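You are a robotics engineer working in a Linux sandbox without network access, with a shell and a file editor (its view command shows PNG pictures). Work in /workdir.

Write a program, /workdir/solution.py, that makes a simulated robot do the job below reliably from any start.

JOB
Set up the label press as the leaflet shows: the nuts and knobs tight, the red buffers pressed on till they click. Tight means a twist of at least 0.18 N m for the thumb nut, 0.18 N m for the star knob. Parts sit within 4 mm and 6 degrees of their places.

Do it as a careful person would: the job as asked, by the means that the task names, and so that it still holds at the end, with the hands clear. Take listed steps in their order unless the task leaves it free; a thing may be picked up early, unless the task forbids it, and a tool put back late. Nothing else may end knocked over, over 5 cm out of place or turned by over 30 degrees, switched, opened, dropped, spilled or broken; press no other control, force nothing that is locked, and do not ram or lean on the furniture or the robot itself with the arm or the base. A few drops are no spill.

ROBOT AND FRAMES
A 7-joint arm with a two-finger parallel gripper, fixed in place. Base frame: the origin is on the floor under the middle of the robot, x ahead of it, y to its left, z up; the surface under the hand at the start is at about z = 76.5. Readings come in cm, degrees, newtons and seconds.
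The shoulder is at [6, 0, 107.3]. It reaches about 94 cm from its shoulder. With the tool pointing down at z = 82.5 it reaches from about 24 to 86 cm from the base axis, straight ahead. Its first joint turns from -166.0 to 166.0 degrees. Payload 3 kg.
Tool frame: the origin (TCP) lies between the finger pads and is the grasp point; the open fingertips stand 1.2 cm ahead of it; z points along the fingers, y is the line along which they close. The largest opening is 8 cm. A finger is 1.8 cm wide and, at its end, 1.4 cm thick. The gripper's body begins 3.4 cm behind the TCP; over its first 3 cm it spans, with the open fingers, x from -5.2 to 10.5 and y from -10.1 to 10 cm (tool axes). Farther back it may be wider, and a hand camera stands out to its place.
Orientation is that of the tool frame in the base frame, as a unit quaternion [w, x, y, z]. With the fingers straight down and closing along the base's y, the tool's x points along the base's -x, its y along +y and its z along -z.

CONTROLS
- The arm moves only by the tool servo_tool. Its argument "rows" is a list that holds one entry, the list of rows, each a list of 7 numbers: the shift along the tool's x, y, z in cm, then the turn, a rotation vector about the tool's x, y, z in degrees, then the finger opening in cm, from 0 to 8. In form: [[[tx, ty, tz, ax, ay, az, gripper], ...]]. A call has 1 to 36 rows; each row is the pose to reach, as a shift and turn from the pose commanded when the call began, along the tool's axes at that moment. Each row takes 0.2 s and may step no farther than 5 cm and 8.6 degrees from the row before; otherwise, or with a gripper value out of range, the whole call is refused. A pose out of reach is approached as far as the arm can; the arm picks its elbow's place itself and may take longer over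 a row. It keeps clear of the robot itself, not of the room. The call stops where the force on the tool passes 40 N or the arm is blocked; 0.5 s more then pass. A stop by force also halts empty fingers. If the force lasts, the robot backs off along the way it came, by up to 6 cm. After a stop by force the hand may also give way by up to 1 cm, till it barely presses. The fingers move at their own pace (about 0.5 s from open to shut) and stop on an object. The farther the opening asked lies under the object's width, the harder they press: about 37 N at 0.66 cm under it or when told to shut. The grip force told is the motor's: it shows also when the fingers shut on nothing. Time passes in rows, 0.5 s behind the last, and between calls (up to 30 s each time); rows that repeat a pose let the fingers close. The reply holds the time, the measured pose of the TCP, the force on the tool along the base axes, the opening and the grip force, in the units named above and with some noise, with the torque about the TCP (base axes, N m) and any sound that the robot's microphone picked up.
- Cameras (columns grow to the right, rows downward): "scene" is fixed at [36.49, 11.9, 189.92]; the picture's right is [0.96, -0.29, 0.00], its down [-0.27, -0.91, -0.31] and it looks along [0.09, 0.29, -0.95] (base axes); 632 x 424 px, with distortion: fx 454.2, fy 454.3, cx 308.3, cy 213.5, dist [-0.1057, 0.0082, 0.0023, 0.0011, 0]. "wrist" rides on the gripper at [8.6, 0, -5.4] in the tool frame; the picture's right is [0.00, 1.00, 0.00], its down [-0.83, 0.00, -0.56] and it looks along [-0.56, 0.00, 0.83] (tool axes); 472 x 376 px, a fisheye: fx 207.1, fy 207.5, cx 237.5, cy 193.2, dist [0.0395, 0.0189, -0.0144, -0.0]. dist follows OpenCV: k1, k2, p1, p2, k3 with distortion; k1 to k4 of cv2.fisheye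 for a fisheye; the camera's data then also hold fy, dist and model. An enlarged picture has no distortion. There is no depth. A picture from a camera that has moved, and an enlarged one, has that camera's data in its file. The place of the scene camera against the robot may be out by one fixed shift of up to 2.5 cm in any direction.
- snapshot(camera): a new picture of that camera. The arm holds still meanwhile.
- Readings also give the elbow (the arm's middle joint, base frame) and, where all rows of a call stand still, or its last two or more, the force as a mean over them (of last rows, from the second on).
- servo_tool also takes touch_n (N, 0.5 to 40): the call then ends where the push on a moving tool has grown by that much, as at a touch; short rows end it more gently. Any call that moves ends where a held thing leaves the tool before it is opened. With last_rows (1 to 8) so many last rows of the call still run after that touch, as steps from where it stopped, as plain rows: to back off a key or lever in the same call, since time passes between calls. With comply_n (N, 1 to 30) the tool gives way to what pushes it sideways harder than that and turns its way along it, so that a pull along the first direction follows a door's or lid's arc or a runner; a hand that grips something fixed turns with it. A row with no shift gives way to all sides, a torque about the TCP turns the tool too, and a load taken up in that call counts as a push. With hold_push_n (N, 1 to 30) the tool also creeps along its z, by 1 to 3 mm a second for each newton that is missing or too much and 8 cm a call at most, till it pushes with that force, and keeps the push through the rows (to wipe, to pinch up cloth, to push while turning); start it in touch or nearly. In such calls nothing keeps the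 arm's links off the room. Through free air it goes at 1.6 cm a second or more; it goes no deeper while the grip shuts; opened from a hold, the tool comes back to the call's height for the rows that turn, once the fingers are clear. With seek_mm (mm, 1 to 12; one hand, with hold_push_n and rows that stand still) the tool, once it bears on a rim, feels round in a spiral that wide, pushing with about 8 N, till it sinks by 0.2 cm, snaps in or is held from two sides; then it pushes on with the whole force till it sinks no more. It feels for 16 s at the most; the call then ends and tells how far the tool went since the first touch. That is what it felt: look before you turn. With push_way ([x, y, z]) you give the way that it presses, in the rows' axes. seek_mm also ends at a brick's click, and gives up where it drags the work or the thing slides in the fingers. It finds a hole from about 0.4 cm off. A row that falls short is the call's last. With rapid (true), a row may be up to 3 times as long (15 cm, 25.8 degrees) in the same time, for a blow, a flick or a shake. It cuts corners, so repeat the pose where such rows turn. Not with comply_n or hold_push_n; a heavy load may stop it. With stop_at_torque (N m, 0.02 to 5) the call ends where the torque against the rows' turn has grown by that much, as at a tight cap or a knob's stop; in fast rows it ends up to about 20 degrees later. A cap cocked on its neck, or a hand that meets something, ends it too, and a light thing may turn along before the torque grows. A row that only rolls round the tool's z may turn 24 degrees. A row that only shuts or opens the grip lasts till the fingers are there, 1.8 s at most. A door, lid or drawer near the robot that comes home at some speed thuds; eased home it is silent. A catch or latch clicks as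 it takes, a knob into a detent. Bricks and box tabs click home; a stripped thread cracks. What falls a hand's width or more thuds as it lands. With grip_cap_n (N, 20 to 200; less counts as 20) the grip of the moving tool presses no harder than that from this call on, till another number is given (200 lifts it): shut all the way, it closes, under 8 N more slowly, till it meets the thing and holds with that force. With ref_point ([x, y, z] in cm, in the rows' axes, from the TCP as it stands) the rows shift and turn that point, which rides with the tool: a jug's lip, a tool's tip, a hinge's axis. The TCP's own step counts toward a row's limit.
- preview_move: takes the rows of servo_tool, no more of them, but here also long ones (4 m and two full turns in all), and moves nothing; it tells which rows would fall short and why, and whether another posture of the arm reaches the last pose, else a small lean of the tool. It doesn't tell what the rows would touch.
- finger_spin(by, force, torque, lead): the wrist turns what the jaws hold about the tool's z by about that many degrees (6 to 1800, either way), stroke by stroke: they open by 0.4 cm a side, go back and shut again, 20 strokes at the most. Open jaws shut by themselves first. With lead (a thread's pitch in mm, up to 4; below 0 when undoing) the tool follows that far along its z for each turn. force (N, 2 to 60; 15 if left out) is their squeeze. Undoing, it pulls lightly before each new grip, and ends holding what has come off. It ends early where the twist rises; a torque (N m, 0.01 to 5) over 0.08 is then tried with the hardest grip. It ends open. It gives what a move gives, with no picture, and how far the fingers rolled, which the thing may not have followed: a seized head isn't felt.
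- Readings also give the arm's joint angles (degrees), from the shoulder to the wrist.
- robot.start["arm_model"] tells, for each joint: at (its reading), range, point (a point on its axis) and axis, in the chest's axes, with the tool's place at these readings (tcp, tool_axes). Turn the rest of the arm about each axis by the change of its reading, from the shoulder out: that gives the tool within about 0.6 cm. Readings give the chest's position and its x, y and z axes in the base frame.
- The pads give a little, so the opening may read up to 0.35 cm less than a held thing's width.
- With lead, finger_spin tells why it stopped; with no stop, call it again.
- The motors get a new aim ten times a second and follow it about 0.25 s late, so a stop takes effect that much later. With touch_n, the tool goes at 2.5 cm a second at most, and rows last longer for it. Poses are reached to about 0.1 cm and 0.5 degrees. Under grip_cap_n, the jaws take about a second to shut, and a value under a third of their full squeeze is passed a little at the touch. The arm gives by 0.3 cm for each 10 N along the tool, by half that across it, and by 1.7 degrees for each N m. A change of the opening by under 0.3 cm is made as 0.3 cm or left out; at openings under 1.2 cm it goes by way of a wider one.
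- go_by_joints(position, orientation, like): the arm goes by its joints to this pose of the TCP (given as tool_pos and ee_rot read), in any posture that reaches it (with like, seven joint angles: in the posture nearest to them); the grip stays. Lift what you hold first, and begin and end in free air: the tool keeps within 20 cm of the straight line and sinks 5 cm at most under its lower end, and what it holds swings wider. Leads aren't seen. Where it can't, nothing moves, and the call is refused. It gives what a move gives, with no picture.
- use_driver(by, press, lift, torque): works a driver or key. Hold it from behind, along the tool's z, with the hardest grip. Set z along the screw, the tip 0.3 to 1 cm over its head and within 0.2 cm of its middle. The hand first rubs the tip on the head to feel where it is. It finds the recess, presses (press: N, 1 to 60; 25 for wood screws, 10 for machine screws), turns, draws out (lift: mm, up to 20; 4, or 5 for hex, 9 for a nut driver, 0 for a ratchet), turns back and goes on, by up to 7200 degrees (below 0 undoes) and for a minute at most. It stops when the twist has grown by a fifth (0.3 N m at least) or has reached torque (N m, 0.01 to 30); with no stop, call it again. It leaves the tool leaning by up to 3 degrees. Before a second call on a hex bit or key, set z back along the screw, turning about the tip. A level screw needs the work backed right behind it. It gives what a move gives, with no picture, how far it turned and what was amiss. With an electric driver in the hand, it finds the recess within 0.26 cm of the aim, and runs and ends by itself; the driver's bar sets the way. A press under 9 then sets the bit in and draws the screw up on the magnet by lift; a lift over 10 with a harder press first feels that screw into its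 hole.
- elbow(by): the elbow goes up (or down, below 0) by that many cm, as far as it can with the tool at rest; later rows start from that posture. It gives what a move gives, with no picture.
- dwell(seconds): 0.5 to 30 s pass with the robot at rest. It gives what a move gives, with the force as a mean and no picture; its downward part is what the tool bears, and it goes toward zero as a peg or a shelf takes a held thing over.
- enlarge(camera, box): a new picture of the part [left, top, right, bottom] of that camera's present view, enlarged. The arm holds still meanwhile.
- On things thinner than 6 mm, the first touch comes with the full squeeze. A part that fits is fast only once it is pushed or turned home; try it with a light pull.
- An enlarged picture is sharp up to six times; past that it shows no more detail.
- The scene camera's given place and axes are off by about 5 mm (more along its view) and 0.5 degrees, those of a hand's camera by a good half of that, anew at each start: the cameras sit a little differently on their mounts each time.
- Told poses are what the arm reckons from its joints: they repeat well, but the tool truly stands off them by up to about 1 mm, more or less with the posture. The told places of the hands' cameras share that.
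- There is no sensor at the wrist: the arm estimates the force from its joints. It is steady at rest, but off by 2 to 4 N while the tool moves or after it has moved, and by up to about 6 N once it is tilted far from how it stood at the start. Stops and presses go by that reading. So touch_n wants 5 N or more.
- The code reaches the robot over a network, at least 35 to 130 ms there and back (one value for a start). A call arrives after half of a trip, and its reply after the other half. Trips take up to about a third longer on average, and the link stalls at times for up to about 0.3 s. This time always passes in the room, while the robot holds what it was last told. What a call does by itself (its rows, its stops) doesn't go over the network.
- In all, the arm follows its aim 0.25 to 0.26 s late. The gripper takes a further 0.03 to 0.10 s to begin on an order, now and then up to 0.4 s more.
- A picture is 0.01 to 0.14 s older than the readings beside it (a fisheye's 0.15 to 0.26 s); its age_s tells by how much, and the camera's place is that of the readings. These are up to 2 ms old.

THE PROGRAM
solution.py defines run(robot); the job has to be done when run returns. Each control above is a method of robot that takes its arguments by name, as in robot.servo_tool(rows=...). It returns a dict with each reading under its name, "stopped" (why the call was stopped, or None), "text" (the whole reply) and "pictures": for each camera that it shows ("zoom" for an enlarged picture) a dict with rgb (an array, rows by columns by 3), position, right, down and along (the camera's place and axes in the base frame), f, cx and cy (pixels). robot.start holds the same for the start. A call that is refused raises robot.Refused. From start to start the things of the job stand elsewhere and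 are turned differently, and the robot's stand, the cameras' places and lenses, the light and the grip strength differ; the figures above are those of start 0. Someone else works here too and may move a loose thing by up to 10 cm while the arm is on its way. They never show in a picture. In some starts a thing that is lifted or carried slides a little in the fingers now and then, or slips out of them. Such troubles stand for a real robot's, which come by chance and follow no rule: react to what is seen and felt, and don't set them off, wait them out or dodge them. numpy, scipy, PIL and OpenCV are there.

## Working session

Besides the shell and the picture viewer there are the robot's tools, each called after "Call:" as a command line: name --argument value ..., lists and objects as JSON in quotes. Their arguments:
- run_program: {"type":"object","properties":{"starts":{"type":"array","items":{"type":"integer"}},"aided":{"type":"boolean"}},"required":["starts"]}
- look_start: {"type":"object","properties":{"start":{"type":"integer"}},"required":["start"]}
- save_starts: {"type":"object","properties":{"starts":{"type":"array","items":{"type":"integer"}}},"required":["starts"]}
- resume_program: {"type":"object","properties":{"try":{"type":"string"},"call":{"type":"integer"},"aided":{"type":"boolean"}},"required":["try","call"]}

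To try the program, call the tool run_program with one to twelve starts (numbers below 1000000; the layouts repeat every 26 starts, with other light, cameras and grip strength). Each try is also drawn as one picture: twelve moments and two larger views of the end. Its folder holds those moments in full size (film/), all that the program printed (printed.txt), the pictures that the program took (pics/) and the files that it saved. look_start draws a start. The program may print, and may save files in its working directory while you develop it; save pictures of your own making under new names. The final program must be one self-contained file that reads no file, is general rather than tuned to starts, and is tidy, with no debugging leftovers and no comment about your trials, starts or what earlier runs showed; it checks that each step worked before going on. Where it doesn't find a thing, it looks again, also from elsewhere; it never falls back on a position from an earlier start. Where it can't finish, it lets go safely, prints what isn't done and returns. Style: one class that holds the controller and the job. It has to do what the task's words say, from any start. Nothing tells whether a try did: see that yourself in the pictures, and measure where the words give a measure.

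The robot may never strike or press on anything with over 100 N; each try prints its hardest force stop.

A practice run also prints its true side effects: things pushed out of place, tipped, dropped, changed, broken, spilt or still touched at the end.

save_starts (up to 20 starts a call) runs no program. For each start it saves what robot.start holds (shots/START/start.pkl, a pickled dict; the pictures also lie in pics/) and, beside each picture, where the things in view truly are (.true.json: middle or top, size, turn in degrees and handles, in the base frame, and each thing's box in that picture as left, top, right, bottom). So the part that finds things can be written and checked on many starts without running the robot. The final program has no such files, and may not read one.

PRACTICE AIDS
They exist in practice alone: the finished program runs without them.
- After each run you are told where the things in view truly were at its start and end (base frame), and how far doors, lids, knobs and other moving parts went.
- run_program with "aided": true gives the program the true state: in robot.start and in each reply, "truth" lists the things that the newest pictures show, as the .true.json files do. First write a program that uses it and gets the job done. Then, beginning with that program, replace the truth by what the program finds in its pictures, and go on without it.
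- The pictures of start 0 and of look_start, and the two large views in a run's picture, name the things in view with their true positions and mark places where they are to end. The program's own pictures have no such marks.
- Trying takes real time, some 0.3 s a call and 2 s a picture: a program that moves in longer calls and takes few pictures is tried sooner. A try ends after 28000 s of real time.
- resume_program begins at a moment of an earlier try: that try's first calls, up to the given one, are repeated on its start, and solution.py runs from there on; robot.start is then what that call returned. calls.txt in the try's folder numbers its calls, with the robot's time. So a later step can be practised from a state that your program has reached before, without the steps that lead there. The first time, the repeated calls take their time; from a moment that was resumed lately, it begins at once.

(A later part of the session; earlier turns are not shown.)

```bash
cd /workdir; cat src/c_vision.py
```

```text
# ---------------------------------------------------------------- finding things
# A colour is log red/green, log blue/green and log green, each against the table's.

PALETTE = {
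    "table": [(0, 0, 0), (0.02, -0.03, -0.3), (0.02, -0.05, -0.6)],
    "board": [(-0.09, -0.07, 0.8), (-0.06, -0.13, 0.3)],
    "white": [(-0.2, 0.22, 1.05), (-0.15, 0.15, 0.6)],
    "grey": [(-0.19, 0.2, 0), (-0.19, 0.22, -0.7), (-0.13, 0.15, -1.4)],
    "teal": [(-0.7, 0.17, 0.2), (-0.8, 0.1, -0.6), (-0.5, 0.1, -1.2)],
    "yellow": [(0, -1.1, 0.8), (0, -0.5, 0.8), (0.13, -0.7, -0.2)],
    "wood": [(0.06, -0.2, 0.7), (0.16, -0.33, 0.1), (0.22, -0.4, -0.6)],
    "red": [(0.7, 0, -0.3), (0.9, 0, -1.2)],
    "blue": [(-0.85, 0.7, 0.1), (-0.1, 0.55, -1.5)],
    "brown": [(0.12, -0.04, -0.55), (0.25, -0.15, -1.0), (0.3, -0.1, -1.6)],
    "green": [(-1.0, -0.55, -0.4), (-0.45, -0.3, -0.9)],
}
SHADE_WEIGHTS = np.array([1.0, 1.0, 0.22])
SHADES = np.vstack(list(PALETTE.values())) * SHADE_WEIGHTS
SHADE_NAMES = np.array([name for name, shades in PALETTE.items() for _ in shades])
TABLE_ON_WHITE = np.array([0.18, -0.2, -0.6])


def log_colours(rgb):
    red, green, blue = np.moveaxis(np.log(rgb + 8.0), -1, 0)
    return np.stack([red - green, blue - green, green], -1)


def top_view(view, middle, half, cell, table_colour):
    """The picture laid on a level plane round a point, with each cell's nearest shade."""
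    ticks = np.arange(-half, half, cell)
    x, y = np.meshgrid(middle[0] + ticks, middle[1] + ticks)
    pixels = project(view, np.stack([x, y, np.full(x.shape, middle[2])], -1))
    top = Record(view=view, eye=view.T[:3, 3], corner=np.array([x[0, 0], y[0, 0]]), z=middle[2], cell=cell,
                 size=x.shape, seen=in_picture(view, pixels))
    top.seen &= ~shadow(top, view.hand, np.eye(4))
    colours = log_colours(sample(cv2.GaussianBlur(view.rgb.astype(np.float32), (0, 0), 0.6), pixels)) - table_colour
    bare = top.seen & (np.hypot(colours[..., 0], colours[..., 1]) < 0.05)
    if bare.sum() > 0.03 * top.seen.sum():
        colours[..., 2] -= np.median(colours[bare, 2])
    top.shades = ((colours * SHADE_WEIGHTS) @ SHADES.T - (SHADES ** 2).sum(1) / 2).argmax(-1)
    return top


def coloured(top, colours):
    return np.isin(SHADE_NAMES, colours)[top.shades] & top.seen


def cells(top, points):
    """Where points appear in a top view."""
    scale = (top.eye[2] - top.z) / np.maximum(top.eye[2] - points[..., 2:], 0.2)
    return (top.eye[:2] + (points[..., :2] - top.eye[:2]) * scale - top.corner) / top.cell


def shadow(top, solids, T):
    return paint(top.size, [cells(top, apply(T, s.corners)) for s in solids]) > 0


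def in_view(top, thing):
    """Whether all of a thing would show in a top view."""
    at = np.rint(cells(top, apply(thing.T, thing.part.corners))).astype(int)
    return bool(((at > 5) & (at < top.size[0] - 5)).all() and grown(top, ~top.seen, 0.5)[at[:, 1], at[:, 0]].sum() == 0)


def grown(top, mask, margin):
    return cv2.dilate(mask.astype(np.uint8), disk(margin / top.cell)) > 0


def slide(grid, solids, T, reach, rim):
    """Shifts a pose to where its outline holds the highest scores and a rim round it the lowest."""
    outlines = [cells(grid, apply(T, s.corners)) for s in solids]
    rim, reach = int(rim / grid.cell) + 1, int(reach / grid.cell) + 1
    low = np.floor(np.vstack(outlines).min(0)) - rim
    size = (np.vstack(outlines).max(0) - low + rim + 2).astype(int).clip(1, 400)
    inside = paint(size[::-1], [o - low for o in outlines])
    template = (1.5 * inside - 0.5 * cv2.dilate(inside, disk(rim))).astype(np.float32)
    patch = cv2.warpAffine(grid.score, np.column_stack([np.eye(2), reach - low]), (size + 2 * reach).tolist(),
                           flags=cv2.INTER_NEAREST)
    _, best, _, at = cv2.minMaxLoc(cv2.matchTemplate(patch, template, cv2.TM_CCORR))
    out = T.copy()
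    out[:2, 3] += (np.array(at) - reach) * grid.cell * (grid.eye[2] - T[2, 3]) / (grid.eye[2] - grid.z)
    return best / max(np.abs(template).sum(), 1), out


def score_grid(top, part, taken):
    """How well each cell suits a thing's colours, in cells as coarse as its size allows."""
    score = np.where(coloured(top, part.colours), np.where(taken, 0.2, 1.0), -1.0 * top.seen).astype(np.float32)
    factor = int(np.clip(np.sqrt(np.prod(np.sort(part.size)[1:])) / 22, top.cell, 0.5) / top.cell)
    return Record(eye=top.eye, z=top.z, cell=top.cell * factor, corner=top.corner + top.cell * (factor - 1) / 2,
                  score=cv2.resize(score, None, fx=1 / factor, fy=1 / factor, interpolation=cv2.INTER_AREA))


def matches(grid, part, rest, seed, level):
    """The few poses near a seed at which a thing's outline fits the scores best, with their merits."""
    height = level + apply(rest.T, part.middle)[2]
    x, y = grid.eye[:2] + (seed - grid.eye[:2]) * (grid.eye[2] - height) / (grid.eye[2] - grid.z)
    length, solids = part.size.max(), part.shape.solids
    step, rim = np.clip(120 / length, 9, 18), max(0.3, 0.04 * length)
    found = [slide(grid, solids, upright(x, y, level, yaw) @ rest.T, 0.4 * length, rim)
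             for yaw in np.arange(0, max(rest.period, 1), step)]
    peaks = [m for i, m in enumerate(found) if m[0] >= max(0.2, found[i - 1][0], found[(i + 1) % len(found)][0])]
    out = []
    for _, T in sorted(peaks, key=lambda m: -m[0])[:4]:
        turns = step * np.linspace(-0.5, 0.5, 5) if rest.period else [0]
        out.append(max((slide(grid, solids, about(apply(T, part.middle), turn * Z) @ T, 0.5 + 0.1 * length, rim)
                        for turn in turns), key=lambda m: m[0]))
    return [m for m in out if m[0] > max(o[0] for o in out) - 0.12]


def seeds(top, part, taken):
    """Places at which to try a thing: the middles of the patches of its colour, several in a large patch."""
    mask = (coloured(top, part.key) & ~taken).astype(np.uint8)
    mask = cv2.morphologyEx(cv2.morphologyEx(mask, cv2.MORPH_OPEN, disk(0.2 / top.cell)), cv2.MORPH_CLOSE, disk(3))
    count, patches = cv2.connectedComponents(mask)
    thin, middling, long = np.sort(part.size)
    for k in range(1, count):
        points = top.corner + np.argwhere(patches == k)[:, ::-1] * top.cell
        area, extent = len(points) * top.cell ** 2, np.ptp(points, axis=0) + top.cell
        if area > max(0.2 * thin * long, 0.12 * middling * long) and extent.max() < 25 + 1.5 * long:
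            tile = ((points - points.min(0)) / extent * np.ceil(extent / (1.5 * long))).astype(int) @ (1000, 1)
            yield from (points[tile == t].mean(0) for t in np.unique(tile) if (tile == t).mean() > 0.03)


def find_board(top):
    """The pose in which the board's outline fits a top view best, but for a half turn."""
    grid = score_grid(top, BOARD, np.zeros(top.size, bool))
    middle = top.corner + top.cell * top.size[0] / 2
    return max((slide(grid, BOARD.solids[:1], upright(*middle, top.z, yaw), top.cell * top.size[0] / 2 - 20, 2)
                for yaw in range(0, 180, 3)), key=lambda m: m[0])


def find_leaflet(top, board):
    """Fits the leaflet to the white foot that faces the board from behind."""
    grid = score_grid(top, LEAFLET, shadow(top, BOARD.solids, board))
    foot = brick(span(21), (0, 3), (0, 0.1)).solids
    _, T = max((slide(grid, foot, board @ upright(0, 26, -BOARD_THICKNESS, yaw), 16, 3) for yaw in range(-40, 41, 2)),
               key=lambda m: m[0])
    return fit([top.view], LEAFLET.shape, T, (2, 2, 0, 0, 0, 4), (1.5, 1.0, 0.6, 0.4, 0.2))


def off_table(top):
    """The cells beyond the table's edges."""
    ground = cv2.morphologyEx(coloured(top, ["table", "board"]).astype(np.uint8), cv2.MORPH_OPEN, disk(0.5 / top.cell))
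    if not ground.any():
        return np.ones(top.size, bool)
    return ~grown(top, paint(top.size, [cv2.findNonZero(ground)[:, 0]]), 1.0)


def judge(top, thing, taken, screens, spread=(0.5, 0.5, 0, 0, 0, 8)):
    """Fits a thing to the edges and rates it from 0 to 1 by them and by its colours."""
    fitted = fit([top.view], thing.part.shape, thing.T, spread, (0.4, 0.25, 0.15, 0.1), screens=screens)
    cover = shadow(top, thing.part.shape.solids, fitted.T)
    mine = coloured(top, thing.part.colours) & ~taken
    rim = grown(top, cover, 0.7) & ~grown(top, cover, 0.25)
    filled = mine[cover].sum() / max((cover & ~taken & top.seen).sum(), 0.6 * cover.sum(), 1)
    spilt = (mine & coloured(top, thing.part.key) | ~top.seen)[rim].sum() / max(rim.sum(), 1)
    quality = fitted.support ** 0.4 * filled * (1 - spilt) ** 2
    return Record(part=thing.part, T=fitted.T, quality=float(quality), cover=cover, fixed=False)


def recognise(top, parts, taken, levels_at, screens):
    """The things of these kinds in a top view, outside the cells that are taken by known things."""
    taken, things = taken.copy(), []

    def accept(tries, least):
        for thing in sorted(tries, key=lambda t: -t.quality ** 4 * t.cover.sum()):
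            if thing.quality > least and taken[thing.cover].mean() < 0.45:
                things.append(thing)
                taken[grown(top, thing.cover, 0.25)] = True

    doubtful = []
    for fallen, part in itertools.product((False, True), parts):
        rests = part.rests[1:] if fallen else part.rests[:1]
        tries, places = [], list(seeds(top, part, taken)) if rests else []
        grid = score_grid(top, part, taken) if places else None
        for seed, rest in itertools.product(places, rests):
            for level in levels_at(seed, 4.0):
                tries += [judge(top, Record(part=part, T=T), taken, screens)
                          for merit, T in matches(grid, part, rest, seed, level)
                          if merit > 0.35 and level in levels_at(apply(T, part.middle)[:2], 0.0)]
        for thing in tries:
            thing.quality -= 0.08 * fallen
        accept(tries, 0.8)
        doubtful += tries
    accept(doubtful, 0.5)
    return things
```

```bash
cd /workdir; sed -n 1,420p src/d_job.py
```

```text
# ---------------------------------------------------------------- the robot and its job

BOARD_HEIGHT = 76.5
TALLEST_PART = 5.5
TILTS = (0, 10, -10, 20, -20, 25, -25, 30, 35, 40, 45, 50, 55, 60)
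# Styles of grasp: how much wider than the thing the fingers open, the hand's skew against it, and a penalty.
STYLES = [(1.4, (0, 0, 0), 0), (0.7, (0, 0, 0), 4),
          *[(1.6 + skew / 20, (0, 0, skew * s), 8 + skew / 5) for skew in (15, 30) for s in SIDES],
          *[(1.4 + skew / 12, (skew * s, 0, 0), 8 + skew / 4) for skew in (12, 20, 33) for s in SIDES]]
SCREWED = ("nut", "knob")
PRESSED = ("buffer",)
TIPPY = ("peg", "squeegee")
TWIST = 0.3
PITCH_MM = 1.0
SPIN = 880
SPIN_HEIGHT = 1.6
ATTEMPTS = 9


def closing_yaws(thing, hold):
    """The headings of the hand with which the fingers close on a grip."""
    if hold.across is None and abs(thing.T[2, 2]) > 0.9:
        return np.arange(0, 360, 15)
    across = np.cross(thing.T[:3, 2], Z) if hold.across is None else thing.T[:3, :3] @ hold.across
    return [heading(across) + 90 * s for s in SIDES] if abs(across[2]) < 0.2 else []


def like_poses(part, T):
    """The poses in which a part serves as well as in T."""
    return [T @ upright(0, 0, 0, yaw) for yaw in range(0, 360, part.period if part.period > 90 else 15)]


def strain(T):
    """How awkward a pose is for the arm."""
    wrist, roll = wrist_of(T)
    return max(0, np.linalg.norm(wrist - SHOULDER) - 70) * 0.6 + max(0, abs(roll - 45) - 140) / 15 + hand_lean(T) / 10


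def middle_of(thing):
    return apply(thing.T, thing.part.middle)


def corners_of(thing):
    return apply(thing.T, thing.part.corners)


class LabelPress:
    """Finds the parts of the label press and puts them together as the leaflet shows."""

    def __init__(self, robot):
        self.robot = robot
        self.offset = np.zeros(3)
        self.read(robot.start)
        self.home = dict(position=list(self.reply["tool_pos"]), orientation=list(self.reply["ee_rot"]),
                         like=list(self.reply["joint angles"]))
        self.opening = 8.0
        self.mount = np.eye(4)
        self.table = BOARD_HEIGHT - BOARD_THICKNESS
        self.table_colour = None
        self.board = None
        self.things = []
        self.ground = None
        self.held = None
        self.shunned = []
        self.done = 0

    # ------------------------------------------------------------ moving

    def read(self, reply):
        """Takes in a reply. The offset brings told tool poses into the frame of the camera's told places."""
        self.reply = reply
        self.tool = np.eye(4)
        self.tool[:3, :3] = Rotation.from_quat(np.roll(reply["ee_rot"], -1)).as_matrix()
        self.tool[:3, 3] = reply["tool_pos"] + self.offset
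        return reply

    def follow(self, poses, **options):
        """Goes through the poses; False if something stopped it."""
        for first in range(0, len(poses), 35):
            steps = [inverse(self.tool) @ T for T in poses[first:first + 35]]
            rows = [[*map(float, step[:3, 3]), *map(float, turn_of(step)), float(self.opening)] for step in steps]
            if self.read(self.robot.servo_tool(rows=[rows], **options))["stopped"]:
                if "as was asked" not in self.reply["stopped"]: print("   stopped:", self.reply["stopped"][:150], self.reply["time"])  # dev
                return False
        return True

    def go(self, poses):
        """Goes through the poses in free air, and checks that the hand got there with all that it held."""
        arrived = self.follow(poses + poses[-1:])
        if self.held and not self.holding():
            raise RuntimeError(f"the {self.held.part.name} slipped out of the fingers")
        miss = inverse(poses[-1]) @ self.tool
        if not arrived or np.linalg.norm(miss[:3, 3]) > 0.8 or np.linalg.norm(turn_of(miss)) > 4:
            print("   miss", miss[:3, 3].round(1), turn_of(miss).round(0), self.reply["joint angles"], self.reply["stopped"])  # dev
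            self.shunned.append(poses[-1])
            raise RuntimeError("the arm did not get where it was sent")

    def move(self, goal, pace=4.3):
        self.go(between(self.tool, goal, pace))

    def set_fingers(self, opening):
        self.opening = opening
        self.follow([self.tool] * 3)

    def relief(self, margin=0.0, without=(), extra=()):
        relief = relief_of([t for t in self.things if not any(t is w for w in without)] + list(extra), self.table)
        return cv2.dilate(relief, disk(margin / CELL)) if margin else relief

    def moving_points(self, T):
        points = [hand_points(T, self.held.hold.width if self.held else self.opening)]
        if self.held:
            points.append(apply(T @ self.held.inside, self.held.part.points))
        return np.vstack(points)

    def route(self, goal, relief):
        """Poses that lead straight up, across above everything, and straight down to the goal."""
        def drawn_in(T):
            outward = (T[:3, 3] - SHOULDER) * (1, 1, 0)
            return pose(-unit(outward) * np.clip(np.linalg.norm(outward) - 58, 0, 20)) @ T

        def legs(stops):
            return [T for a, b in zip(stops, stops[1:]) for T in between(a, b)]

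        def at_least(T, z):
            return raised(T, max(0, z - T[2, 3]))

        options = []
        for detour in ([], [drawn_in(self.tool)], [drawn_in(goal)], [drawn_in(self.tool), drawn_in(goal)]):
            stops = [self.tool, *detour, goal]
            z = max(T[2, 3] - headroom(relief, self.moving_points(T)) for T in [self.tool] + legs(stops)) + 1.5
            stops = [at_least(T, z) for T in stops]
            poses = legs([self.tool, stops[0]]) + stops[:1] + legs(stops) + stops[-1:] + legs([stops[-1], goal])
            options.append((10 * sum(not in_reach(T, 0.3) for T in poses) + z + 0.3 * len(poses), poses))
        return min(options, key=lambda option: option[0])[1]

    def straighten(self):
        """Takes the arm back to its first posture once the elbow has wandered far to one side."""
        if abs(self.reply["joint angles"][2]) > 50 and not self.held:
            height = self.home["position"][2]
            self.follow(between(self.tool, raised(self.tool, height - self.tool[2, 3])))
            if self.tool[2, 3] > height - 4:
                with contextlib.suppress(self.robot.Refused):
                    self.read(self.robot.go_by_joints(**self.home))
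                    print("   straightened", self.reply["joint angles"], self.reply["stopped"])  # dev

    def travel(self, goal):
        """Goes to a pose high enough to clear any loose part, as one may have been moved."""
        self.go(self.route(goal, np.maximum(self.relief(1.0), self.table + TALLEST_PART - 0.5)))

    def dislike(self, T):
        """How awkward a pose is, the more so where the hand has failed before."""
        return strain(T) + sum(3.0 for bad in self.shunned if np.linalg.norm((bad - T)[:2, 3]) < 1.5
                               and np.linalg.norm(turn_of(inverse(bad) @ T)) < 20)

    # ------------------------------------------------------------ looking

    def view_of(self, picture):
        view = make_view(picture)
        tool = view.T @ inverse(LENS)
        self.tool, self.offset = tool, self.offset + tool[:3, 3] - self.tool[:3, 3]
        view.T = view.T @ self.mount
        boxes = finger_boxes(self.reply["width"]) + BODY_BOXES[:2]
        view.hand = moved(self.tool, shape(*[brick(*spans) for spans in boxes])).solids
        return view

    def snapshot(self):
        return self.view_of(self.robot.snapshot(camera="wrist")["pictures"]["wrist"])

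    def enlarge(self, middle, half):
        middle = np.clip(middle, half, PICTURE_SIZE - half)
        frame_box = [int(v) for v in (*(middle - half), *(middle + half))]
        return self.view_of(self.robot.enlarge(camera="wrist", box=frame_box)["pictures"]["zoom"])

    def close_up(self, points):
        """A picture that holds these points."""
        wide = make_view(self.robot.start["pictures"]["wrist"])
        wide.T = self.tool @ LENS @ self.mount
        pixels = project(wide, points).clip(0, PICTURE_SIZE)
        half = max(np.ptp(pixels, axis=0).max() / 2 + 12, 40)
        return self.snapshot() if half > 140 else self.enlarge((pixels.min(0) + pixels.max(0)) / 2, half)

    def eye_pose(self, point, distance, yaw, tilt, sight=CLEAR_SIGHT):
        """The tool pose from which the camera sees a point clear of the fingers."""
        T = hand_pose((0, 0, 0), yaw, tilt)
        ray = np.array([-np.sin(np.radians(sight)), 0, np.cos(np.radians(sight))])
        T[:3, 3] = point - T[:3, :3] @ (distance * ray + LENS[:3, 3])
        return T

    def look_at(self, point, distance, turn=0.0):
        """Brings the camera over a point, turned by about that much from how it stands."""
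        relief = self.relief(2.0)
        options = sorted((abs(change) / 90 + abs(tilt - CLEAR_SIGHT) / 12 + extra / 3, change, tilt, extra)
                         for change in range(-180, 180, 15) for tilt in (0, 14, 28, 40) for extra in (0, 6, 12))
        for _, change, tilt, extra in options:
            T = self.eye_pose(point, distance + extra, hand_yaw(self.tool) + turn + change, tilt)
            if in_reach(T) and self.dislike(T) < strain(T) + 1 and headroom(relief, self.moving_points(T)) > 2.5:
                self.travel(T)
                return True
        return False

    def calibrate(self):
        """Finds the board, and with it how the camera sits on the hand."""
        view = self.snapshot()
        places = [(x, y, BOARD_HEIGHT) for x, y in ((45, 35), (55, 0), (10, 55), (45, -35))]
        while True:
            self.table_colour = np.median(log_colours(view.rgb[PALM].reshape(-1, 3)), 0) + TABLE_ON_WHITE
            merit, T = find_board(top_view(view, (*self.tool[:2, 3], BOARD_HEIGHT), 70, 0.5, self.table_colour))
            if merit > 0.5 and self.study_board(T):
                return
            if not places:
                raise RuntimeError("the board was not found")
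            self.look_at(T[:3, 3] if merit > 0.2 and len(places) == 4 else np.array(places[-1]), 40)
            places.pop()
            view = self.snapshot()

    def study_board(self, T):
        """Looks at the board from all sides and fits its pose together with the camera's mount."""
        loose = (1, 1, 1, 0, 0, 3)
        self.mount = np.eye(4)
        self.look_at(T[:3, 3], 38)
        wide, close = [self.snapshot()], []
        _, T = find_board(top_view(wide[0], T[:3, 3], 40, 0.5, self.table_colour))
        T = fit(wide, BOARD_RIM, T, loose, (1.5, 1.0, 0.6, 0.3)).T
        self.things = [Record(part=BOARD, T=T, fixed=True)]
        facing = heading(T[:3, 3] - SHOULDER) + 180
        for roll, tilt, distance in ((-90, 0, 27), (0, -10, 22), (0, 25, 30), (90, 25, 22), (180, 28, 28), (180, 0, 20)):
            eye = self.eye_pose(T[:3, 3], distance, facing + roll, tilt, 20)
            if in_reach(eye) and self.follow(between(self.tool, eye) + [eye]):
                wide.append(self.snapshot())
                close.append(self.enlarge(PICTURE_SIZE / 2 - (0, 70), 110))
        rough = fit(wide, BOARD_RIM, T, loose, (1.8, 1.4, 1.0, 0.7, 0.5, 0.3), mount_spread=(0.5,) * 6)
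        for view in close:
            view.T = view.T @ rough.mount
        T = max((fit(wide, BOARD.shape, rough.T @ upright(0, 0, 0, yaw), loose, (0.2,)) for yaw in (0, 180)),
                key=lambda fitted: fitted.support).T
        fine = fit(wide + close, BOARD.shape, T, loose, (0.3, 0.2, 0.15, 0.1, 0.06), mount_spread=(0.5,) * 6)
        print("board", fine.T[:3, 3].round(2), "support %.2f" % fine.support)  # dev
        if fine.support < 0.6 or len(close) < 4:
            return False
        self.mount, self.table = rough.mount @ fine.mount, fine.T[2, 3] - BOARD_THICKNESS
        self.board = Record(part=BOARD, T=fine.T, fixed=True)
        self.things = [self.board]
        beside = apply(fine.T, [(x * s, y, -BOARD_THICKNESS) for s in SIDES for x in range(21, 28) for y in range(-15, 16)])
        colours = []
        for view in wide:
            pixels = project(view, beside)
            seen = in_picture(view, pixels) & ~hidden(beside, view.T[:3, 3], view.hand, 0)
            colours.append(log_colours(sample(view.rgb, pixels[None])[0][seen]))
        self.table_colour = np.median(np.vstack(colours), 0)
        return True

    def on_table(self, x, y):
        return apply(self.board.T, (x, y, -BOARD_THICKNESS))

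    def levels_at(self, place, margin):
        """The heights at which a thing may lie at a place."""
        beyond = (np.abs(apply(inverse(self.board.T), (*place, 0))[:2]) - BOARD.size[:2] / 2).max()
        return [self.table] * int(beyond > -margin) + [self.table + BOARD_THICKNESS] * int(beyond <= margin)

    def screens(self, point, radius, without=None):
        """The solids near a point that may hide something."""
        solids = [s for t in self.things if t is not without for s in moved(t.T, shape(solids=t.part.solids)).solids]
        return [s for s in solids if np.linalg.norm(np.clip(point, s.corners.min(0), s.corners.max(0)) - point) < radius]

    def scan(self, point, distance, turn=0.0):
        """Looks at the table round a point and brings the list of things up to date."""
        if not self.look_at(point, distance, turn):
            return
        view = self.enlarge(PICTURE_SIZE / 2 - (0, 70), 125)
        height = view.T[2, 3] - self.table
        top = top_view(view, (*point[:2], self.table), 0.85 * height, 0.05 + 0.002 * height, self.table_colour)
        taken = off_table(top)
        for thing in self.things:
            if thing.fixed:
                taken |= grown(top, shadow(top, thing.part.solids[thing is self.board:], thing.T), 0.2)
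        screens = moved(self.board.T, shape(solids=BOARD.solids[:1])).solids
        kept, doubtful = [], []
        for thing in self.things:
            if thing.fixed or not in_view(top, thing):
                kept.append(thing)
            else:
                checked = judge(top, thing, taken, screens, (0.2, 0.2, 0, 0, 0, 3))
                (kept if checked.quality > 0.72 else doubtful).append(checked if checked.quality > 0.72 else thing)
        for thing in kept:
            if not thing.fixed:
                taken |= grown(top, shadow(top, thing.part.solids, thing.T), 0.25)
        self.things = kept + recognise(top, [STAND, *PARTS.values()], taken, self.levels_at, screens)
        for thing in self.things[len(kept):]:
            taken |= thing.cover
        for thing in doubtful:
            if (coloured(top, thing.part.colours) & ~taken)[shadow(top, thing.part.solids, thing.T)].mean() > 0.4:
                thing.quality = min(thing.quality, 0.5)
                self.things.append(thing)

    def survey(self, turn=0.0):
        """Looks over the whole table."""
        for x, y, distance in ((-36, 6, 40), (0, -4, 36), (30, -6, 32), (46, 4, 32), (34, 20, 34), (0, 16, 36)):
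            self.scan(self.on_table(x, y), distance, turn)
            turn = 0.0

    def find_leaflet(self):
        for turn in (0, 90, 90):
            self.look_at(self.on_table(0, 20), 42, turn)
            found = find_leaflet(top_view(self.snapshot(), self.on_table(0, 25), 55, 0.3, self.table_colour), self.board.T)
            print("leaflet", (inverse(self.board.T) @ found.T)[:2, 3].round(1), "support %.2f" % found.support)  # dev
            if found.support > 0.5:
                self.things.append(Record(part=LEAFLET, T=found.T, fixed=True))
                return
        raise RuntimeError("the leaflet was not found")

    def get_bearings(self):
        """Finds the board, the leaflet and the loose parts; the table reaches at least as far as they do."""
        self.calibrate()
        self.move(raised(self.tool, 12))
        self.find_leaflet()
        self.survey()
        corners = np.vstack([corners_of(t) for t in self.things if t.fixed or t.quality > 0.7])
        self.ground = paint(MAP_SIZE, [(corners[:, :2] - MAP_CORNER) / CELL]) > 0
        print([(t.part.name, round(t.quality, 2)) for t in self.things if not t.fixed])  # dev
        return True

    def remeasure(self, thing):
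        """Measures the pose of a placed part anew, from two sides."""
        views = []
        for turn in (0, 90):
            if self.look_at(middle_of(thing), 20, turn):
                views.append(self.close_up(corners_of(thing)))
        seen = fit(views, thing.part.shape, thing.T, (0.15, 0.15, 0.02, 0.2, 0.05, 1), (0.25, 0.15, 0.1, 0.06),
                   thing.T[:3, :3], self.screens(middle_of(thing), 15, thing))
        print("  remeasured support %.2f" % seen.support, seen.change.round(2))  # dev
        if seen.support > 0.4:
            thing.T = seen.T

    def locate(self, name, goals):
        """The handiest loose part of a kind, freshly seen from near by."""
        def trouble(thing):
            plan = self.plan(thing, goals)
            return (plan.cost if plan else 20) + 60 * max(0, 0.7 - thing.quality)

        for turn in (0, 90, 90, 90):
            if not self.loose(name):
                self.survey(90)
            if self.loose(name):
                middle = middle_of(min(self.loose(name), key=trouble))
                for distance in (18 + PARTS[name].size.max(), 36):
                    self.scan(middle, distance, turn)
                    near = [t for t in self.loose(name) if t.quality > 0.55 and np.linalg.norm(middle_of(t) - middle) < 12]
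                    if near:
                        return min(near, key=lambda t: np.linalg.norm(middle_of(t) - middle))
                self.things = [t for t in self.things if t.fixed or t.part.name != name or t.quality > 0.55]
        raise RuntimeError(f"no loose {name} was found")

    def loose(self, name):
        return [t for t in self.things if t.part.name == name and not t.fixed]

    def placed(self, name):
        return next(t for t in self.things if t.part.name == name and t.fixed)

    def forget(self, thing):
        self.things = [t for t in self.things if t is not thing]

    # ------------------------------------------------------------ planning

    def grasps(self, thing, without=(), extra=()):
        """The ways to take a thing, the best first. A skewed grasp turns the thing as the fingers shut."""
        relief, others = self.relief(0, without, extra), self.relief(0, [thing, *without], extra)
        roomy, out = np.maximum(relief, self.relief(0.6, [thing, *without], extra)), []
        for (spare, turn, penalty), hold in itertools.product(STYLES, thing.part.grips):
            if any(turn) and hold.width > 3 or any(grasp.cost < penalty + hold.cost - 6 for grasp in out):
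                continue
            point, opening = apply(thing.T, hold.point), min(8.0, hold.width + spare)
            deepest = -0.35 if hold.across is None and abs(thing.T[2, 2]) < 0.9 else 1.0
            for yaw, tilt in itertools.product(closing_yaws(thing, hold), TILTS):
                square, skew = hand_pose(point, yaw, tilt), apply(upright(0, 0, 0, yaw), turn)
                T, after = about(point, skew) @ square, about(point, skew) @ thing.T
                if not in_reach(raised(T, 0.5)) or any(turn) and headroom(others, apply(after, thing.part.points)) < -0.3:
                    continue
                points = hand_points(T, opening)
                least = max(0.0, 0.16 - headroom(relief, points))
                most = point[2] + min(hold.depth - 0.7, deepest) - apply(square, finger_skin(round(opening, 1)))[:, 2].min()
                for lift in np.arange(least, min(most, least + 1.0), 0.3):
                    cost = penalty + hold.cost + self.dislike(T) + 0.8 * lift + 1.5 * (headroom(roomy, points) < -lift)
                    out.append(Record(T=raised(T, lift), inside=inverse(raised(T, lift)) @ after, hold=hold,
                                      opening=opening, skew=skew, cost=cost))
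        return sorted(out, key=lambda grasp: grasp.cost)

    def ease(self, thing, without=(), extra=()):
        """The cost of the best way to take a thing."""
        return min((grasp.cost for grasp in self.grasps(thing, without, extra)), default=40)

    def suits(self, part, T, width, relief):
        """Whether the hand can put a part home in this pose."""
        lean = 2.5 if part.name in SCREWED else 12 if part.name in PRESSED else 26
        return (hand_lean(T) < lean and abs(T[2, 1]) < 0.15 and in_reach(T)
                and headroom(relief, hand_points(T, min(8.0, width + 1.0))) > 0.03)

    def plan(self, thing, goals):
        """The best grasp with which a thing can be brought straight to one of the goals, or None."""
        relief, roomy = self.relief(without=[thing]), self.relief(0.5, without=[thing])
        best = None
        for grasp in self.grasps(thing):
            if grasp.cost > (best.cost if best else 9):
                break
            for goal in goals if hand_lean(goals[0] @ inverse(grasp.inside)) < 26 else []:
                T = goal @ inverse(grasp.inside)
                cost = grasp.cost + self.dislike(T) + abs(wrist_of(T)[1] - wrist_of(grasp.T)[1]) / 400
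                if thing.part.name in SCREWED:
                    cost += abs(wrist_of(T)[1] - 170) / 60
                if not (best and cost > best.cost) and self.suits(thing.part, T, grasp.hold.width, relief):
                    cost += 1.5 * (headroom(roomy, hand_points(T, min(8.0, grasp.hold.width + 1.0))) < 0)
                    if not (best and cost > best.cost):
                        best = Record(grasp=grasp, goal=goal, cost=cost)
        return best

    def free_spots(self, part, near, without=(), avoid=None):
        """A few places on the table with room for a part and for the hand, the handiest first."""
        def distances(free):
            return cv2.distanceTransform(free.astype(np.uint8), cv2.DIST_L2, 5)[map_cells(spots)] * CELL
```

```bash
cd /workdir; sed -n 420,830p src/d_job.py
```

```text
            return cv2.distanceTransform(free.astype(np.uint8), cv2.DIST_L2, 5)[map_cells(spots)] * CELL

        spots = np.array([self.on_table(x, y) for x in range(-50, 51) for y in range(-16, 21)])
        relief, out = self.relief(without=without), []
        room = distances(self.ground & (relief <= self.table + 0.01)) - np.linalg.norm(part.size[:2]) / 2
        reach = np.linalg.norm((spots - SHOULDER)[:, :2], axis=1)
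        cost = (np.clip(4 - room, 0, None) + np.clip(13 - distances(relief < self.table + 3.5), 0, None) / 3
                + np.clip(np.abs(reach - 57) - 13, 0, None) / 2 + np.linalg.norm(spots - near, axis=1) / 30)
        if avoid is not None:
            cost += np.clip(16 - np.linalg.norm(spots - avoid, axis=1), 0, None)
        for index in np.argsort(cost):
            if room[index] > 0.5 and len(out) < 6 and all(np.linalg.norm(spots[index] - s.point) > 6 for s in out):
                out.append(Record(point=spots[index], cost=cost[index]))
        return out

    def landing(self, part, inside, width, spots, relief, as_taken):
        """The best way to set a held part down on one of the spots, or None.

        It is stood upright, or at a slant from which it falls upright. Failing that, a part that is upside down
        is laid on its side, or the part is put down with the hand tilted as it was taken; a lying part is given
        room for the leaning hand that is to stand it up.
        """
        def fits(T):
            return in_reach(T) and headroom(relief, hand_points(T, min(8.0, width + 1.0))) > -0.05

        level = heading((-inside[2, 2], inside[0, 2]))
        base = part.corners[part.corners[:, 2] < 0.01]
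        tipping = heading((part.middle[2], np.ptp(base[:, :2], axis=0).min() / 2))
        tilts = [(level - np.sign(level) * slant, slant / 4) for slant in range(0, int(np.clip(tipping - 7, 1, 41)), 5)]
        if abs(level) > 150:
            tilts += [(level - np.sign(level) * (90 + slant), 15 + slant / 4) for slant in range(0, 21, 5)]
        best, tilts = None, tilts * int(abs(inside[1, 2]) < 0.3) + [(as_taken, 40)]
        for (tilt, penalty), spot, yaw in itertools.product(tilts, spots, range(0, 360, 30)):
            if -35 < tilt < 95 and not (best and penalty + spot.cost > best.cost):
                goal = hand_pose((0, 0, 0), yaw, tilt) @ inside
                goal[:3, 3] += spot.point - (*apply(goal, part.middle)[:2], apply(goal, part.corners)[:, 2].min())
                T = goal @ inverse(inside)
                askew = abs(wrap(yaw - heading(spot.point - SHOULDER))) * max(tilt, 0) / 2000
                cost = penalty + spot.cost + self.dislike(T) + askew + abs(wrist_of(T)[1] - 90) / 300
                if not (best and cost > best.cost) and fits(T):
                    if abs(goal[2, 2]) < 0.4:
                        cost += 8 * (not fits(hand_pose(apply(goal, part.middle) + Z, heading(goal[:3, 2]), -22)))
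                    if not (best and cost > best.cost):
                        best = Record(goal=goal, cost=cost)
        return best

    def plan_shift(self, thing, avoid=None):
        """The best grasp with which a thing can be set down on a free spot, or None."""
        spots = self.free_spots(thing.part, middle_of(thing), [thing], avoid)
        relief, best, tried = self.relief(0.3, without=[thing]), None, set()
        for grasp in self.grasps(thing) if spots else []:
            way = (*grasp.inside[:3, 2].round(1), *apply(grasp.inside, thing.part.middle).round(1)[[0, 2]])
            if way not in tried and not (best and grasp.cost + spots[0].cost > best.cost):
                tried.add(way)
                landing = self.landing(thing.part, grasp.inside, grasp.hold.width, spots, relief, hand_tilt(grasp.T))
                if landing and not (best and grasp.cost + landing.cost > best.cost):
                    best = Record(grasp=grasp, spots=spots, cost=grasp.cost + landing.cost)
        return best

    def plan_drag(self, thing):
        """A way to slide a thing into the open with the shut fingertips on its top, or None."""
        relief, own = self.relief(without=[thing]), relief_of([thing], self.table)
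        roomy, points = self.relief(0.4, without=[thing]), apply(thing.T, thing.part.points)
        hands = []
        for hold, yaw, tilt in itertools.product(thing.part.grips, range(0, 360, 15), (0, 15, -15, 30, 42)):
            point = apply(thing.T, hold.point)
            T = hand_pose((*point[:2], own[map_cells(point)]), yaw, tilt)
            T = pose(T[:3, 3] - apply(T, (-0.9 * np.sign(tilt), 0, 1.2))) @ T
            if in_reach(T) and headroom(np.maximum(roomy, own), hand_points(T, 0.0)) > -0.2:
                hands.append((self.dislike(T) + np.linalg.norm((point - middle_of(thing))[:2]), T))
        best = None
        for length, way in itertools.product((3, 6, 10), range(0, 360, 30)):
            shifts = np.arange(1, length + 1)[:, None] * upright(0, 0, 0, way)[:3, 0]
            if self.ground[map_cells(middle_of(thing) + shifts[-1])] and all(
                    headroom(relief, points + shift) > -0.2 for shift in shifts):
                cost = self.ease(Record(part=thing.part, T=pose(shifts[-1]) @ thing.T), [thing]) + length / 3
                for effort, T in sorted(hands, key=lambda hand: hand[0]):
                    if cost + effort > (best.cost if best else 35):
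                        break
                    if all(in_reach(pose(s) @ T) and headroom(roomy, hand_points(T, 0.0) + s) > 0.1 for s in shifts):
                        best = Record(T=T, shift=shifts[-1], cost=cost + effort)
        return best

    def boxed_in(self, part, goal):
        """The loose things that would be hard to take with a part at its goal."""
        loose, placed = [t for t in self.things if not t.fixed and t.part.grips], [Record(part=part, T=goal)]
        near = [t for t in loose if t.quality > 0.7 and np.linalg.norm(middle_of(t) - goal[:3, 3]) < 24]
        return [t for t in near if self.ease(t, [o for o in loose if o is not t], placed)
                > max(8, self.ease(t, [o for o in loose if o is not t]) + 2)]

    # ------------------------------------------------------------ handling

    def holding(self):
        return self.held is not None and self.opening == 0 and self.reply["width"] > self.held.hold.width - 0.7

    def held_pose(self):
        return self.tool @ self.held.inside

    def pick(self, thing, grasp):
        """Takes a thing up, after a last look from just above it."""
        part, inside = thing.part, inverse(grasp.T) @ thing.T
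        self.opening = grasp.opening
        self.travel(raised(grasp.T, corners_of(thing)[:, 2].max() + 3.0 - grasp.T[2, 3]))
        seen = fit([self.close_up(corners_of(thing))], part.shape, thing.T, (0.2, 0.2, 0, 0, 0, 3),
                   (0.3, 0.2, 0.1, 0.06), screens=self.screens(middle_of(thing), 10, thing))
        print("  pick", part.name, "support %.2f" % seen.support, seen.change.round(2)[[0, 1, 5]], "tilt %.0f" % hand_lean(grasp.T), "roll %.0f" % wrist_of(grasp.T)[1], "w", grasp.hold.width, "cost %.1f" % grasp.cost)  # dev
        if seen.support < 0.45:
            raise RuntimeError(f"the {part.name} is not where it was")
        thing.T = seen.T
        goal = thing.T @ inverse(inside)
        above = raised(goal, self.tool[2, 3] - goal[2, 3] - 0.6)
        self.shunned.append(goal)
        if not self.follow([above] + between(above, goal, 0.5) + [goal] * 2, touch_n=10):
            if np.linalg.norm((self.tool - goal)[:3, 3]) > 0.3:
                raise RuntimeError(f"the fingers met something on their way to the {part.name}")
            self.move(raised(self.tool, 0.2))
        self.set_fingers(0.0)
        inside = inverse(self.tool) @ about(apply(thing.T, grasp.hold.point), grasp.skew) @ thing.T
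        inside[1, 3] -= apply(inside, grasp.hold.point)[1]
        self.held = Record(part=part, hold=grasp.hold, inside=inside, tilt=hand_tilt(goal))
        print("   width", self.reply["width"], "grip", self.reply["grip_force"], "F", self.reply["force"], "at", apply(inside, grasp.hold.point).round(2))  # dev
        self.forget(thing)
        if not self.holding():
            raise RuntimeError(f"the fingers missed the {part.name}")
        self.shunned.pop()
        self.move(raised(self.tool, 2.0), 0.7)

    def check_hold(self):
        """Measures how the held part sits in the fingers, where it may have slid or turned."""
        part, before, axes = self.held.part, self.held_pose(), self.tool[:3, :3]
        view = self.close_up(np.vstack([apply(raised(before, z), part.corners) for z in (-0.8, 0.2)]))
        pivot = pose(apply(before, self.held.hold.point)) @ turned_only(self.tool)
        reaches = (0.3, 0.2, 0.12, 0.08, 0.05)
        firm = fit([view], part.shape, before, (0.15, 0.1, 0.03, 1, 1, 2), reaches, axes)
        slips = [(0, 0, 0)] if firm.support > 0.8 else itertools.product((0, 0.5, -0.5), (0, 0.5, 1), (0, 10, -10))
        slid = max((fit([view], part.shape, pivot @ pose((x, 0, z), (0, turn, 0)) @ inverse(pivot) @ before,
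                        (0.4, 0.1, 0.4, 2, 6, 2), (0.4, *reaches), axes) for x, z, turn in slips), key=lambda f: f.support)
        seen = slid if slid.support > firm.support + 0.07 else firm
        print("   in hand %.2f" % firm.support, firm.change.round(2), "| free %.2f" % slid.support, ((slid.T - before)[:3, 3] @ axes).round(2), (turn_of(slid.T @ inverse(before)) @ axes).round(1), "SLID" * (seen is slid))  # dev
        if seen.support < 0.45:
            raise RuntimeError(f"the {part.name} can't be made out in the fingers")
        self.held.inside = inverse(self.tool) @ seen.T

    def hover(self, goal):
        """Brings the held part over its goal and measures the hold; tells how high it has to start."""
        entry = -headroom(self.relief(0.6), apply(goal, self.held.part.points))
        self.travel(raised(goal, entry + 1.3) @ inverse(self.held.inside))
        self.check_hold()
        return entry

    def downward(self):
        return [float(v) for v in -self.tool[2, :3]]

    def gap_to(self, goal):
        return float(self.held_pose()[2, 3] - goal[2, 3])

    def lower(self, goal, force=7):
        """Lowers the held part on to its goal till it touches; tells how far above the goal it stopped."""
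        seat = goal @ inverse(self.held.inside)
        start = raised(seat, self.tool[2, 3] - seat[2, 3] - 0.1)
        self.follow(between(self.tool, start) + between(start, raised(seat, -0.7), 0.2), touch_n=force)
        print("   lowered: gap %.2f" % self.gap_to(goal), "off", (inverse(goal) @ self.held_pose())[:2, 3].round(2), turn_of(inverse(goal) @ self.held_pose()).round(1), "F", self.reply["force"], self.reply.get("sound", ""))  # dev
        return self.gap_to(goal)

    def feel_in(self, goal, force=10):
        """Feels round for the hole, pressing straight down; tells how far above the goal the part then is."""
        self.follow([self.tool] * 3, hold_push_n=force, seek_mm=3, push_way=self.downward())
        print("   seek: gap %.2f" % self.gap_to(goal), "off", (inverse(goal) @ self.held_pose())[:2, 3].round(2), "F", self.reply["force"], [l for l in self.reply["text"].split("\n") if "click" in l or "sound" in l or "heard" in l])  # dev
        return self.gap_to(goal)

    def start_thread(self, goal):
        """Turns the held nut or knob on its stud under a light push; tells whether it then resists a light pull."""
        if self.gap_to(goal) > 0.9:
            return False
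        axis, turn = self.held_pose(), min(270, wrist_of(self.tool)[1] + 95)
        self.follow([axis @ upright(0, 0, 0, -angle) @ inverse(self.held.inside) for angle in np.arange(8, turn, 8)],
                    hold_push_n=6)
        before = self.tool
        print("   rolled: gap %.2f" % self.gap_to(goal), "off", (inverse(goal) @ self.held_pose())[:2, 3].round(2), "F", self.reply["force"])  # dev
        self.follow(between(before, raised(before, 0.45), 0.15))
        rise = self.tool[2, 3] - before[2, 3]
        print("   pulled: rise %.2f" % rise, "F", self.reply["force"])  # dev
        self.follow([raised(self.tool, -0.27)] * 2)
        return rise < 0.27

    def press_home(self, goal):
        """Presses the held buffer on to its pin; tells whether it clicked."""
        for force in (20, 30):
            self.feel_in(goal, force)
            if "snap" in self.reply["text"] or "click" in self.reply["text"]:
                return True
        return self.gap_to(goal) < 0.1

    def seat(self, goal):
        """Brings the held part on to its studs or into its seat."""
        name = self.held.part.name
        for _ in range(3):
            entry = self.hover(goal)
            if not self.suits(self.held.part, raised(goal, 0.15) @ inverse(self.held.inside), self.held.hold.width, self.relief()):
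                raise RuntimeError(f"the {name} has turned in the fingers")
            for height in (0.9, 0.65, 0.4):
                self.move(raised(goal, entry + height) @ inverse(self.held.inside), 0.3)
            print("   over: entry %.2f" % entry, "off", (inverse(goal) @ self.held_pose())[:2, 3].round(2))  # dev
            gap = self.lower(goal)
            if name in SCREWED:
                seated = self.start_thread(goal)
            elif name in PRESSED:
                seated = self.press_home(goal)
            else:
                seated = gap < 0.3 or self.feel_in(goal) < 0.3 or self.lower(goal, 12) < 0.4
            if seated:
                return
        raise RuntimeError(f"the {name} did not go on")

    def let_go(self, T):
        """Opens the fingers a little and lifts them clear of the part, which is taken to be at T."""
        thing = Record(part=self.held.part, T=T, fixed=False, quality=0.6)
        self.set_fingers(min(8.0, self.held.hold.width + 1.0))
        self.held = None
        self.things.append(thing)
        self.move(raised(self.tool, max(corners_of(thing)[:, 2].max() + 3.5 - self.tool[2, 3], 2)), 1.0)
        return thing

    def set_down(self, spots):
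        """Sets the held part down on one of the spots."""
        held, goal = self.held, None
        for measured in (False, True):
            spots = spots if goal is None else sorted(spots, key=lambda s: np.linalg.norm(s.point - goal[:3, 3]))[:1]
            landing = self.landing(held.part, held.inside, held.hold.width, spots, self.relief(0.3), held.tilt)
            if landing is None and goal is None:
                raise RuntimeError(f"there is no room for the {held.part.name}")
            goal = landing.goal if landing else goal
            self.travel(raised(goal, 1.5) @ inverse(held.inside))
            if not measured:
                with contextlib.suppress(RuntimeError):
                    self.check_hold()
        self.lower(goal)
        self.let_go(self.held_pose())

    def drag(self, thing, plan):
        """Slides a thing over the table under the shut fingertips."""
        self.set_fingers(0.0)
        self.travel(raised(plan.T, 1.0))
        if self.follow(between(self.tool, raised(plan.T, -0.8), 0.2), touch_n=6):
            raise RuntimeError(f"the {thing.part.name} is not where it was")
        self.follow(between(self.tool, pose(plan.shift) @ self.tool, 0.4), hold_push_n=7, push_way=self.downward())
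        print("   dragged", plan.shift.round(1), self.reply["force"])  # dev
        thing.T, thing.quality = pose(plan.shift) @ thing.T, 0.6
        self.shunned.append(plan.T)
        self.move(raised(self.tool, 4), 1.0)
        self.set_fingers(8.0)

    def sits_at(self, thing, goal, height):
        """Whether a thing is seen to sit level at its goal, or no more than that height over it."""
        part, screens = thing.part, self.screens(goal[:3, 3], 12, thing)
        yaws = range(0, 72, 12) if part.name == "knob" else [0]
        starts = [thing.T @ upright(0, 0, z, yaw) for z in np.arange(0, height, 0.45) for yaw in yaws]
        self.set_fingers(8.0)
        for again in (False, True, True):
            if again:
                self.look_at(middle_of(thing), 18, 90)
            view = self.close_up(np.vstack([apply(raised(goal, z), part.corners) for z in (0, height)]))
            seen = max((fit([view], part.shape, T, (0.15, 0.15, 0.1, 1, 1, 3), (0.3, 0.2, 0.1, 0.06), screens=screens)
                        for T in starts), key=lambda fitted: fitted.support)
            error = inverse(goal) @ seen.T
            print("   placed support %.2f" % seen.support, error[:3, 3].round(2), turn_of(error).round(1))  # dev
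            if seen.support > 0.55 and np.hypot(*error[:2, 3]) < 0.38 and error[2, 3] < height and error[2, 2] > 0.997:
                thing.T = upright(*seen.T[:2, 3], goal[2, 3], heading(seen.T[:3, 0]))
                return True
        return False

    def recover(self):
        """Gets the hand free after a setback: a part that is still held is set down, a lost one is looked for."""
        if self.holding():
            self.set_down(self.free_spots(self.held.part, self.tool[:3, 3]))
            return
        below = np.array([*self.tool[:2, 3], self.table])
        if self.opening < 0.1:
            self.set_fingers(min(8.0, self.reply["width"] + 2.0))
        self.held = None
        self.move(raised(self.tool, max(self.table + 12 - self.tool[2, 3], 1)), 1.5)
        if self.ground is not None:
            self.scan(below, 32)

    # ------------------------------------------------------------ tightening

    def reach_round(self, thing, height):
        """Brings the open fingers round a nut or knob on its stud, with the wrist wound back."""
        T = hand_pose(thing.T[:3, 3] + height * Z, 0)
        T = about(T[:3, 3], (150 - wrist_of(T)[1]) * Z) @ T
        self.set_fingers(thing.part.size[0] + 1.6)
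        if np.linalg.norm((self.tool - T)[:3, 3]) > 1:
            self.travel(raised(T, 3))
            self.move(raised(T, 1.5), 0.5)
        self.move(T, 0.5)

    def spin(self, thing):
        """Spins a nut or knob some way down its stud, and rolls the hand back from the end of its last joint."""
        self.reach_round(thing, SPIN_HEIGHT + SPIN / 3600 * PITCH_MM)
        self.read(self.robot.finger_spin(by=SPIN, torque=TWIST, lead=PITCH_MM))
        print("   spin: at", (self.tool - thing.T)[:3, 3].round(2), self.reply["joint angles"], self.reply["text"].split("chest axes")[1].split("\n")[1:], self.reply["time"])  # dev
        self.set_fingers(self.opening)
        self.follow([self.tool @ upright(0, 0, 0, -turn) for turn in np.arange(0, self.reply["joint angles"][6], 8)])

    def stands_firm(self, thing):
        """Turns a nut or knob on with the hardest grip; True once it stays and forces the fingers over a corner.

        That takes a twist of the squeeze times the length of a flat, which is more than the job asks for.
        """
        self.reach_round(thing, SPIN_HEIGHT)
        self.set_fingers(0.0)
        step = inverse(self.tool) @ about(thing.T[:3, 3], -7 * Z) @ self.tool
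        widths, twists = [], []
        while len(widths) < 32 and self.follow([self.tool @ step] * 2):
            widths.append(self.reply["width"])
            twists.append(self.reply["torque"][2])
            if widths[-1] > min(widths) + 0.09 or min(twists[-2:]) > max(twists[0], 0) + 0.5:
                print("   firm", widths, twists, self.reply["force"], self.reply["grip_force"])  # dev
                return True
        print("   not firm", widths, twists, self.reply["force"])  # dev
        return False

    def tighten(self, thing):
        """Runs a started nut or knob down till it is tight, and looks whether it sits on its seat."""
        self.spin(thing)
        for _ in range(3):
            self.spin(thing)
            if self.stands_firm(thing):
                self.set_fingers(thing.part.size[0] + 1.6)
                self.move(raised(self.tool, 3.5), 1.0)
                return self.sits_at(thing, thing.T, 0.25)
        raise RuntimeError(f"the {thing.part.name} did not come tight")

    # ------------------------------------------------------------ the job

    def make_way(self, thing):
        """Moves a part that can't be fitted from where it lies, or else one that is in its way."""
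        name, middle = thing.part.name, middle_of(thing)
        plan = self.plan_shift(thing)
        if plan is None:
            others = sorted((t for t in self.things if t is not thing and not t.fixed and t.part.grips),
                            key=lambda t: np.linalg.norm(corners_of(t) - middle, axis=1).min())
            blocking = next((others[:n] for n in range(1, 5) if self.ease(thing, others[:n]) < 15), [])
            thing, plan = next(((t, p) for t in blocking[::-1] if (p := self.plan_shift(t, middle))), (thing, None))
        if plan:
            print("  shifting", thing.part.name)  # dev
            self.pick(thing, plan.grasp)
            self.set_down(plan.spots)
        elif name not in TIPPY and (plan := self.plan_drag(thing)):
            self.drag(thing, plan)
        else:
            raise RuntimeError(f"the {name} can't be taken where it lies")

    def install(self, name, host, place):
        """One attempt at a step of the leaflet; False if it only prepared the way."""
        if host != "board":
            self.remeasure(self.placed(host))
        goals = like_poses(PARTS[name], self.placed(host).T @ upright(*place))
        for other in self.boxed_in(PARTS[name], goals[0]):
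            if other.part.name != name or len(self.loose(name)) > 1:
                other.quality = 0.7
                self.make_way(other)
                return False
        thing = self.locate(name, goals)
        plan = self.plan(thing, goals)
        if plan is None:
            self.make_way(thing)
            return False
        self.pick(thing, plan.grasp)
        self.seat(plan.goal)
        thing = self.let_go(upright(*self.held_pose()[:2, 3], plan.goal[2, 3], heading(self.held_pose()[:3, 0])))
        thing.fixed = self.sits_at(thing, plan.goal, 0.85 if name in SCREWED else 0.3)
        if not thing.fixed:
            raise RuntimeError(f"the {name} does not sit in its place")
        return True

    def persist(self, action, *arguments):
        """Tries an action till it reports success, freeing the hand after each setback."""
        setback = False
        for _ in range(ATTEMPTS):
            try:
                if setback:
                    self.recover()
                setback = False
                self.straighten()
                if action(*arguments):
                    return True
            except (RuntimeError, self.robot.Refused) as trouble:
                print("Setback:", trouble)
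                setback = True
        return False

    def work(self):
        if self.ground is not None or self.persist(self.get_bearings):
            while self.done < len(STEPS) and self.persist(self.install, *STEPS[self.done]):
                if STEPS[self.done][0] in SCREWED and not self.persist(self.tighten, self.things[-1]):
                    break
                self.done += 1
        with contextlib.suppress(RuntimeError, self.robot.Refused):
            if self.held:
                self.recover()
            self.move(raised(self.tool, max(self.table + 25 - self.tool[2, 3], 1)))
        left = [name for name, _, _ in STEPS[self.done:]]
        print("Not done: " + ", ".join(left) if left else "The label press is set up.")


def run(robot):
    LabelPress(robot).work()
```

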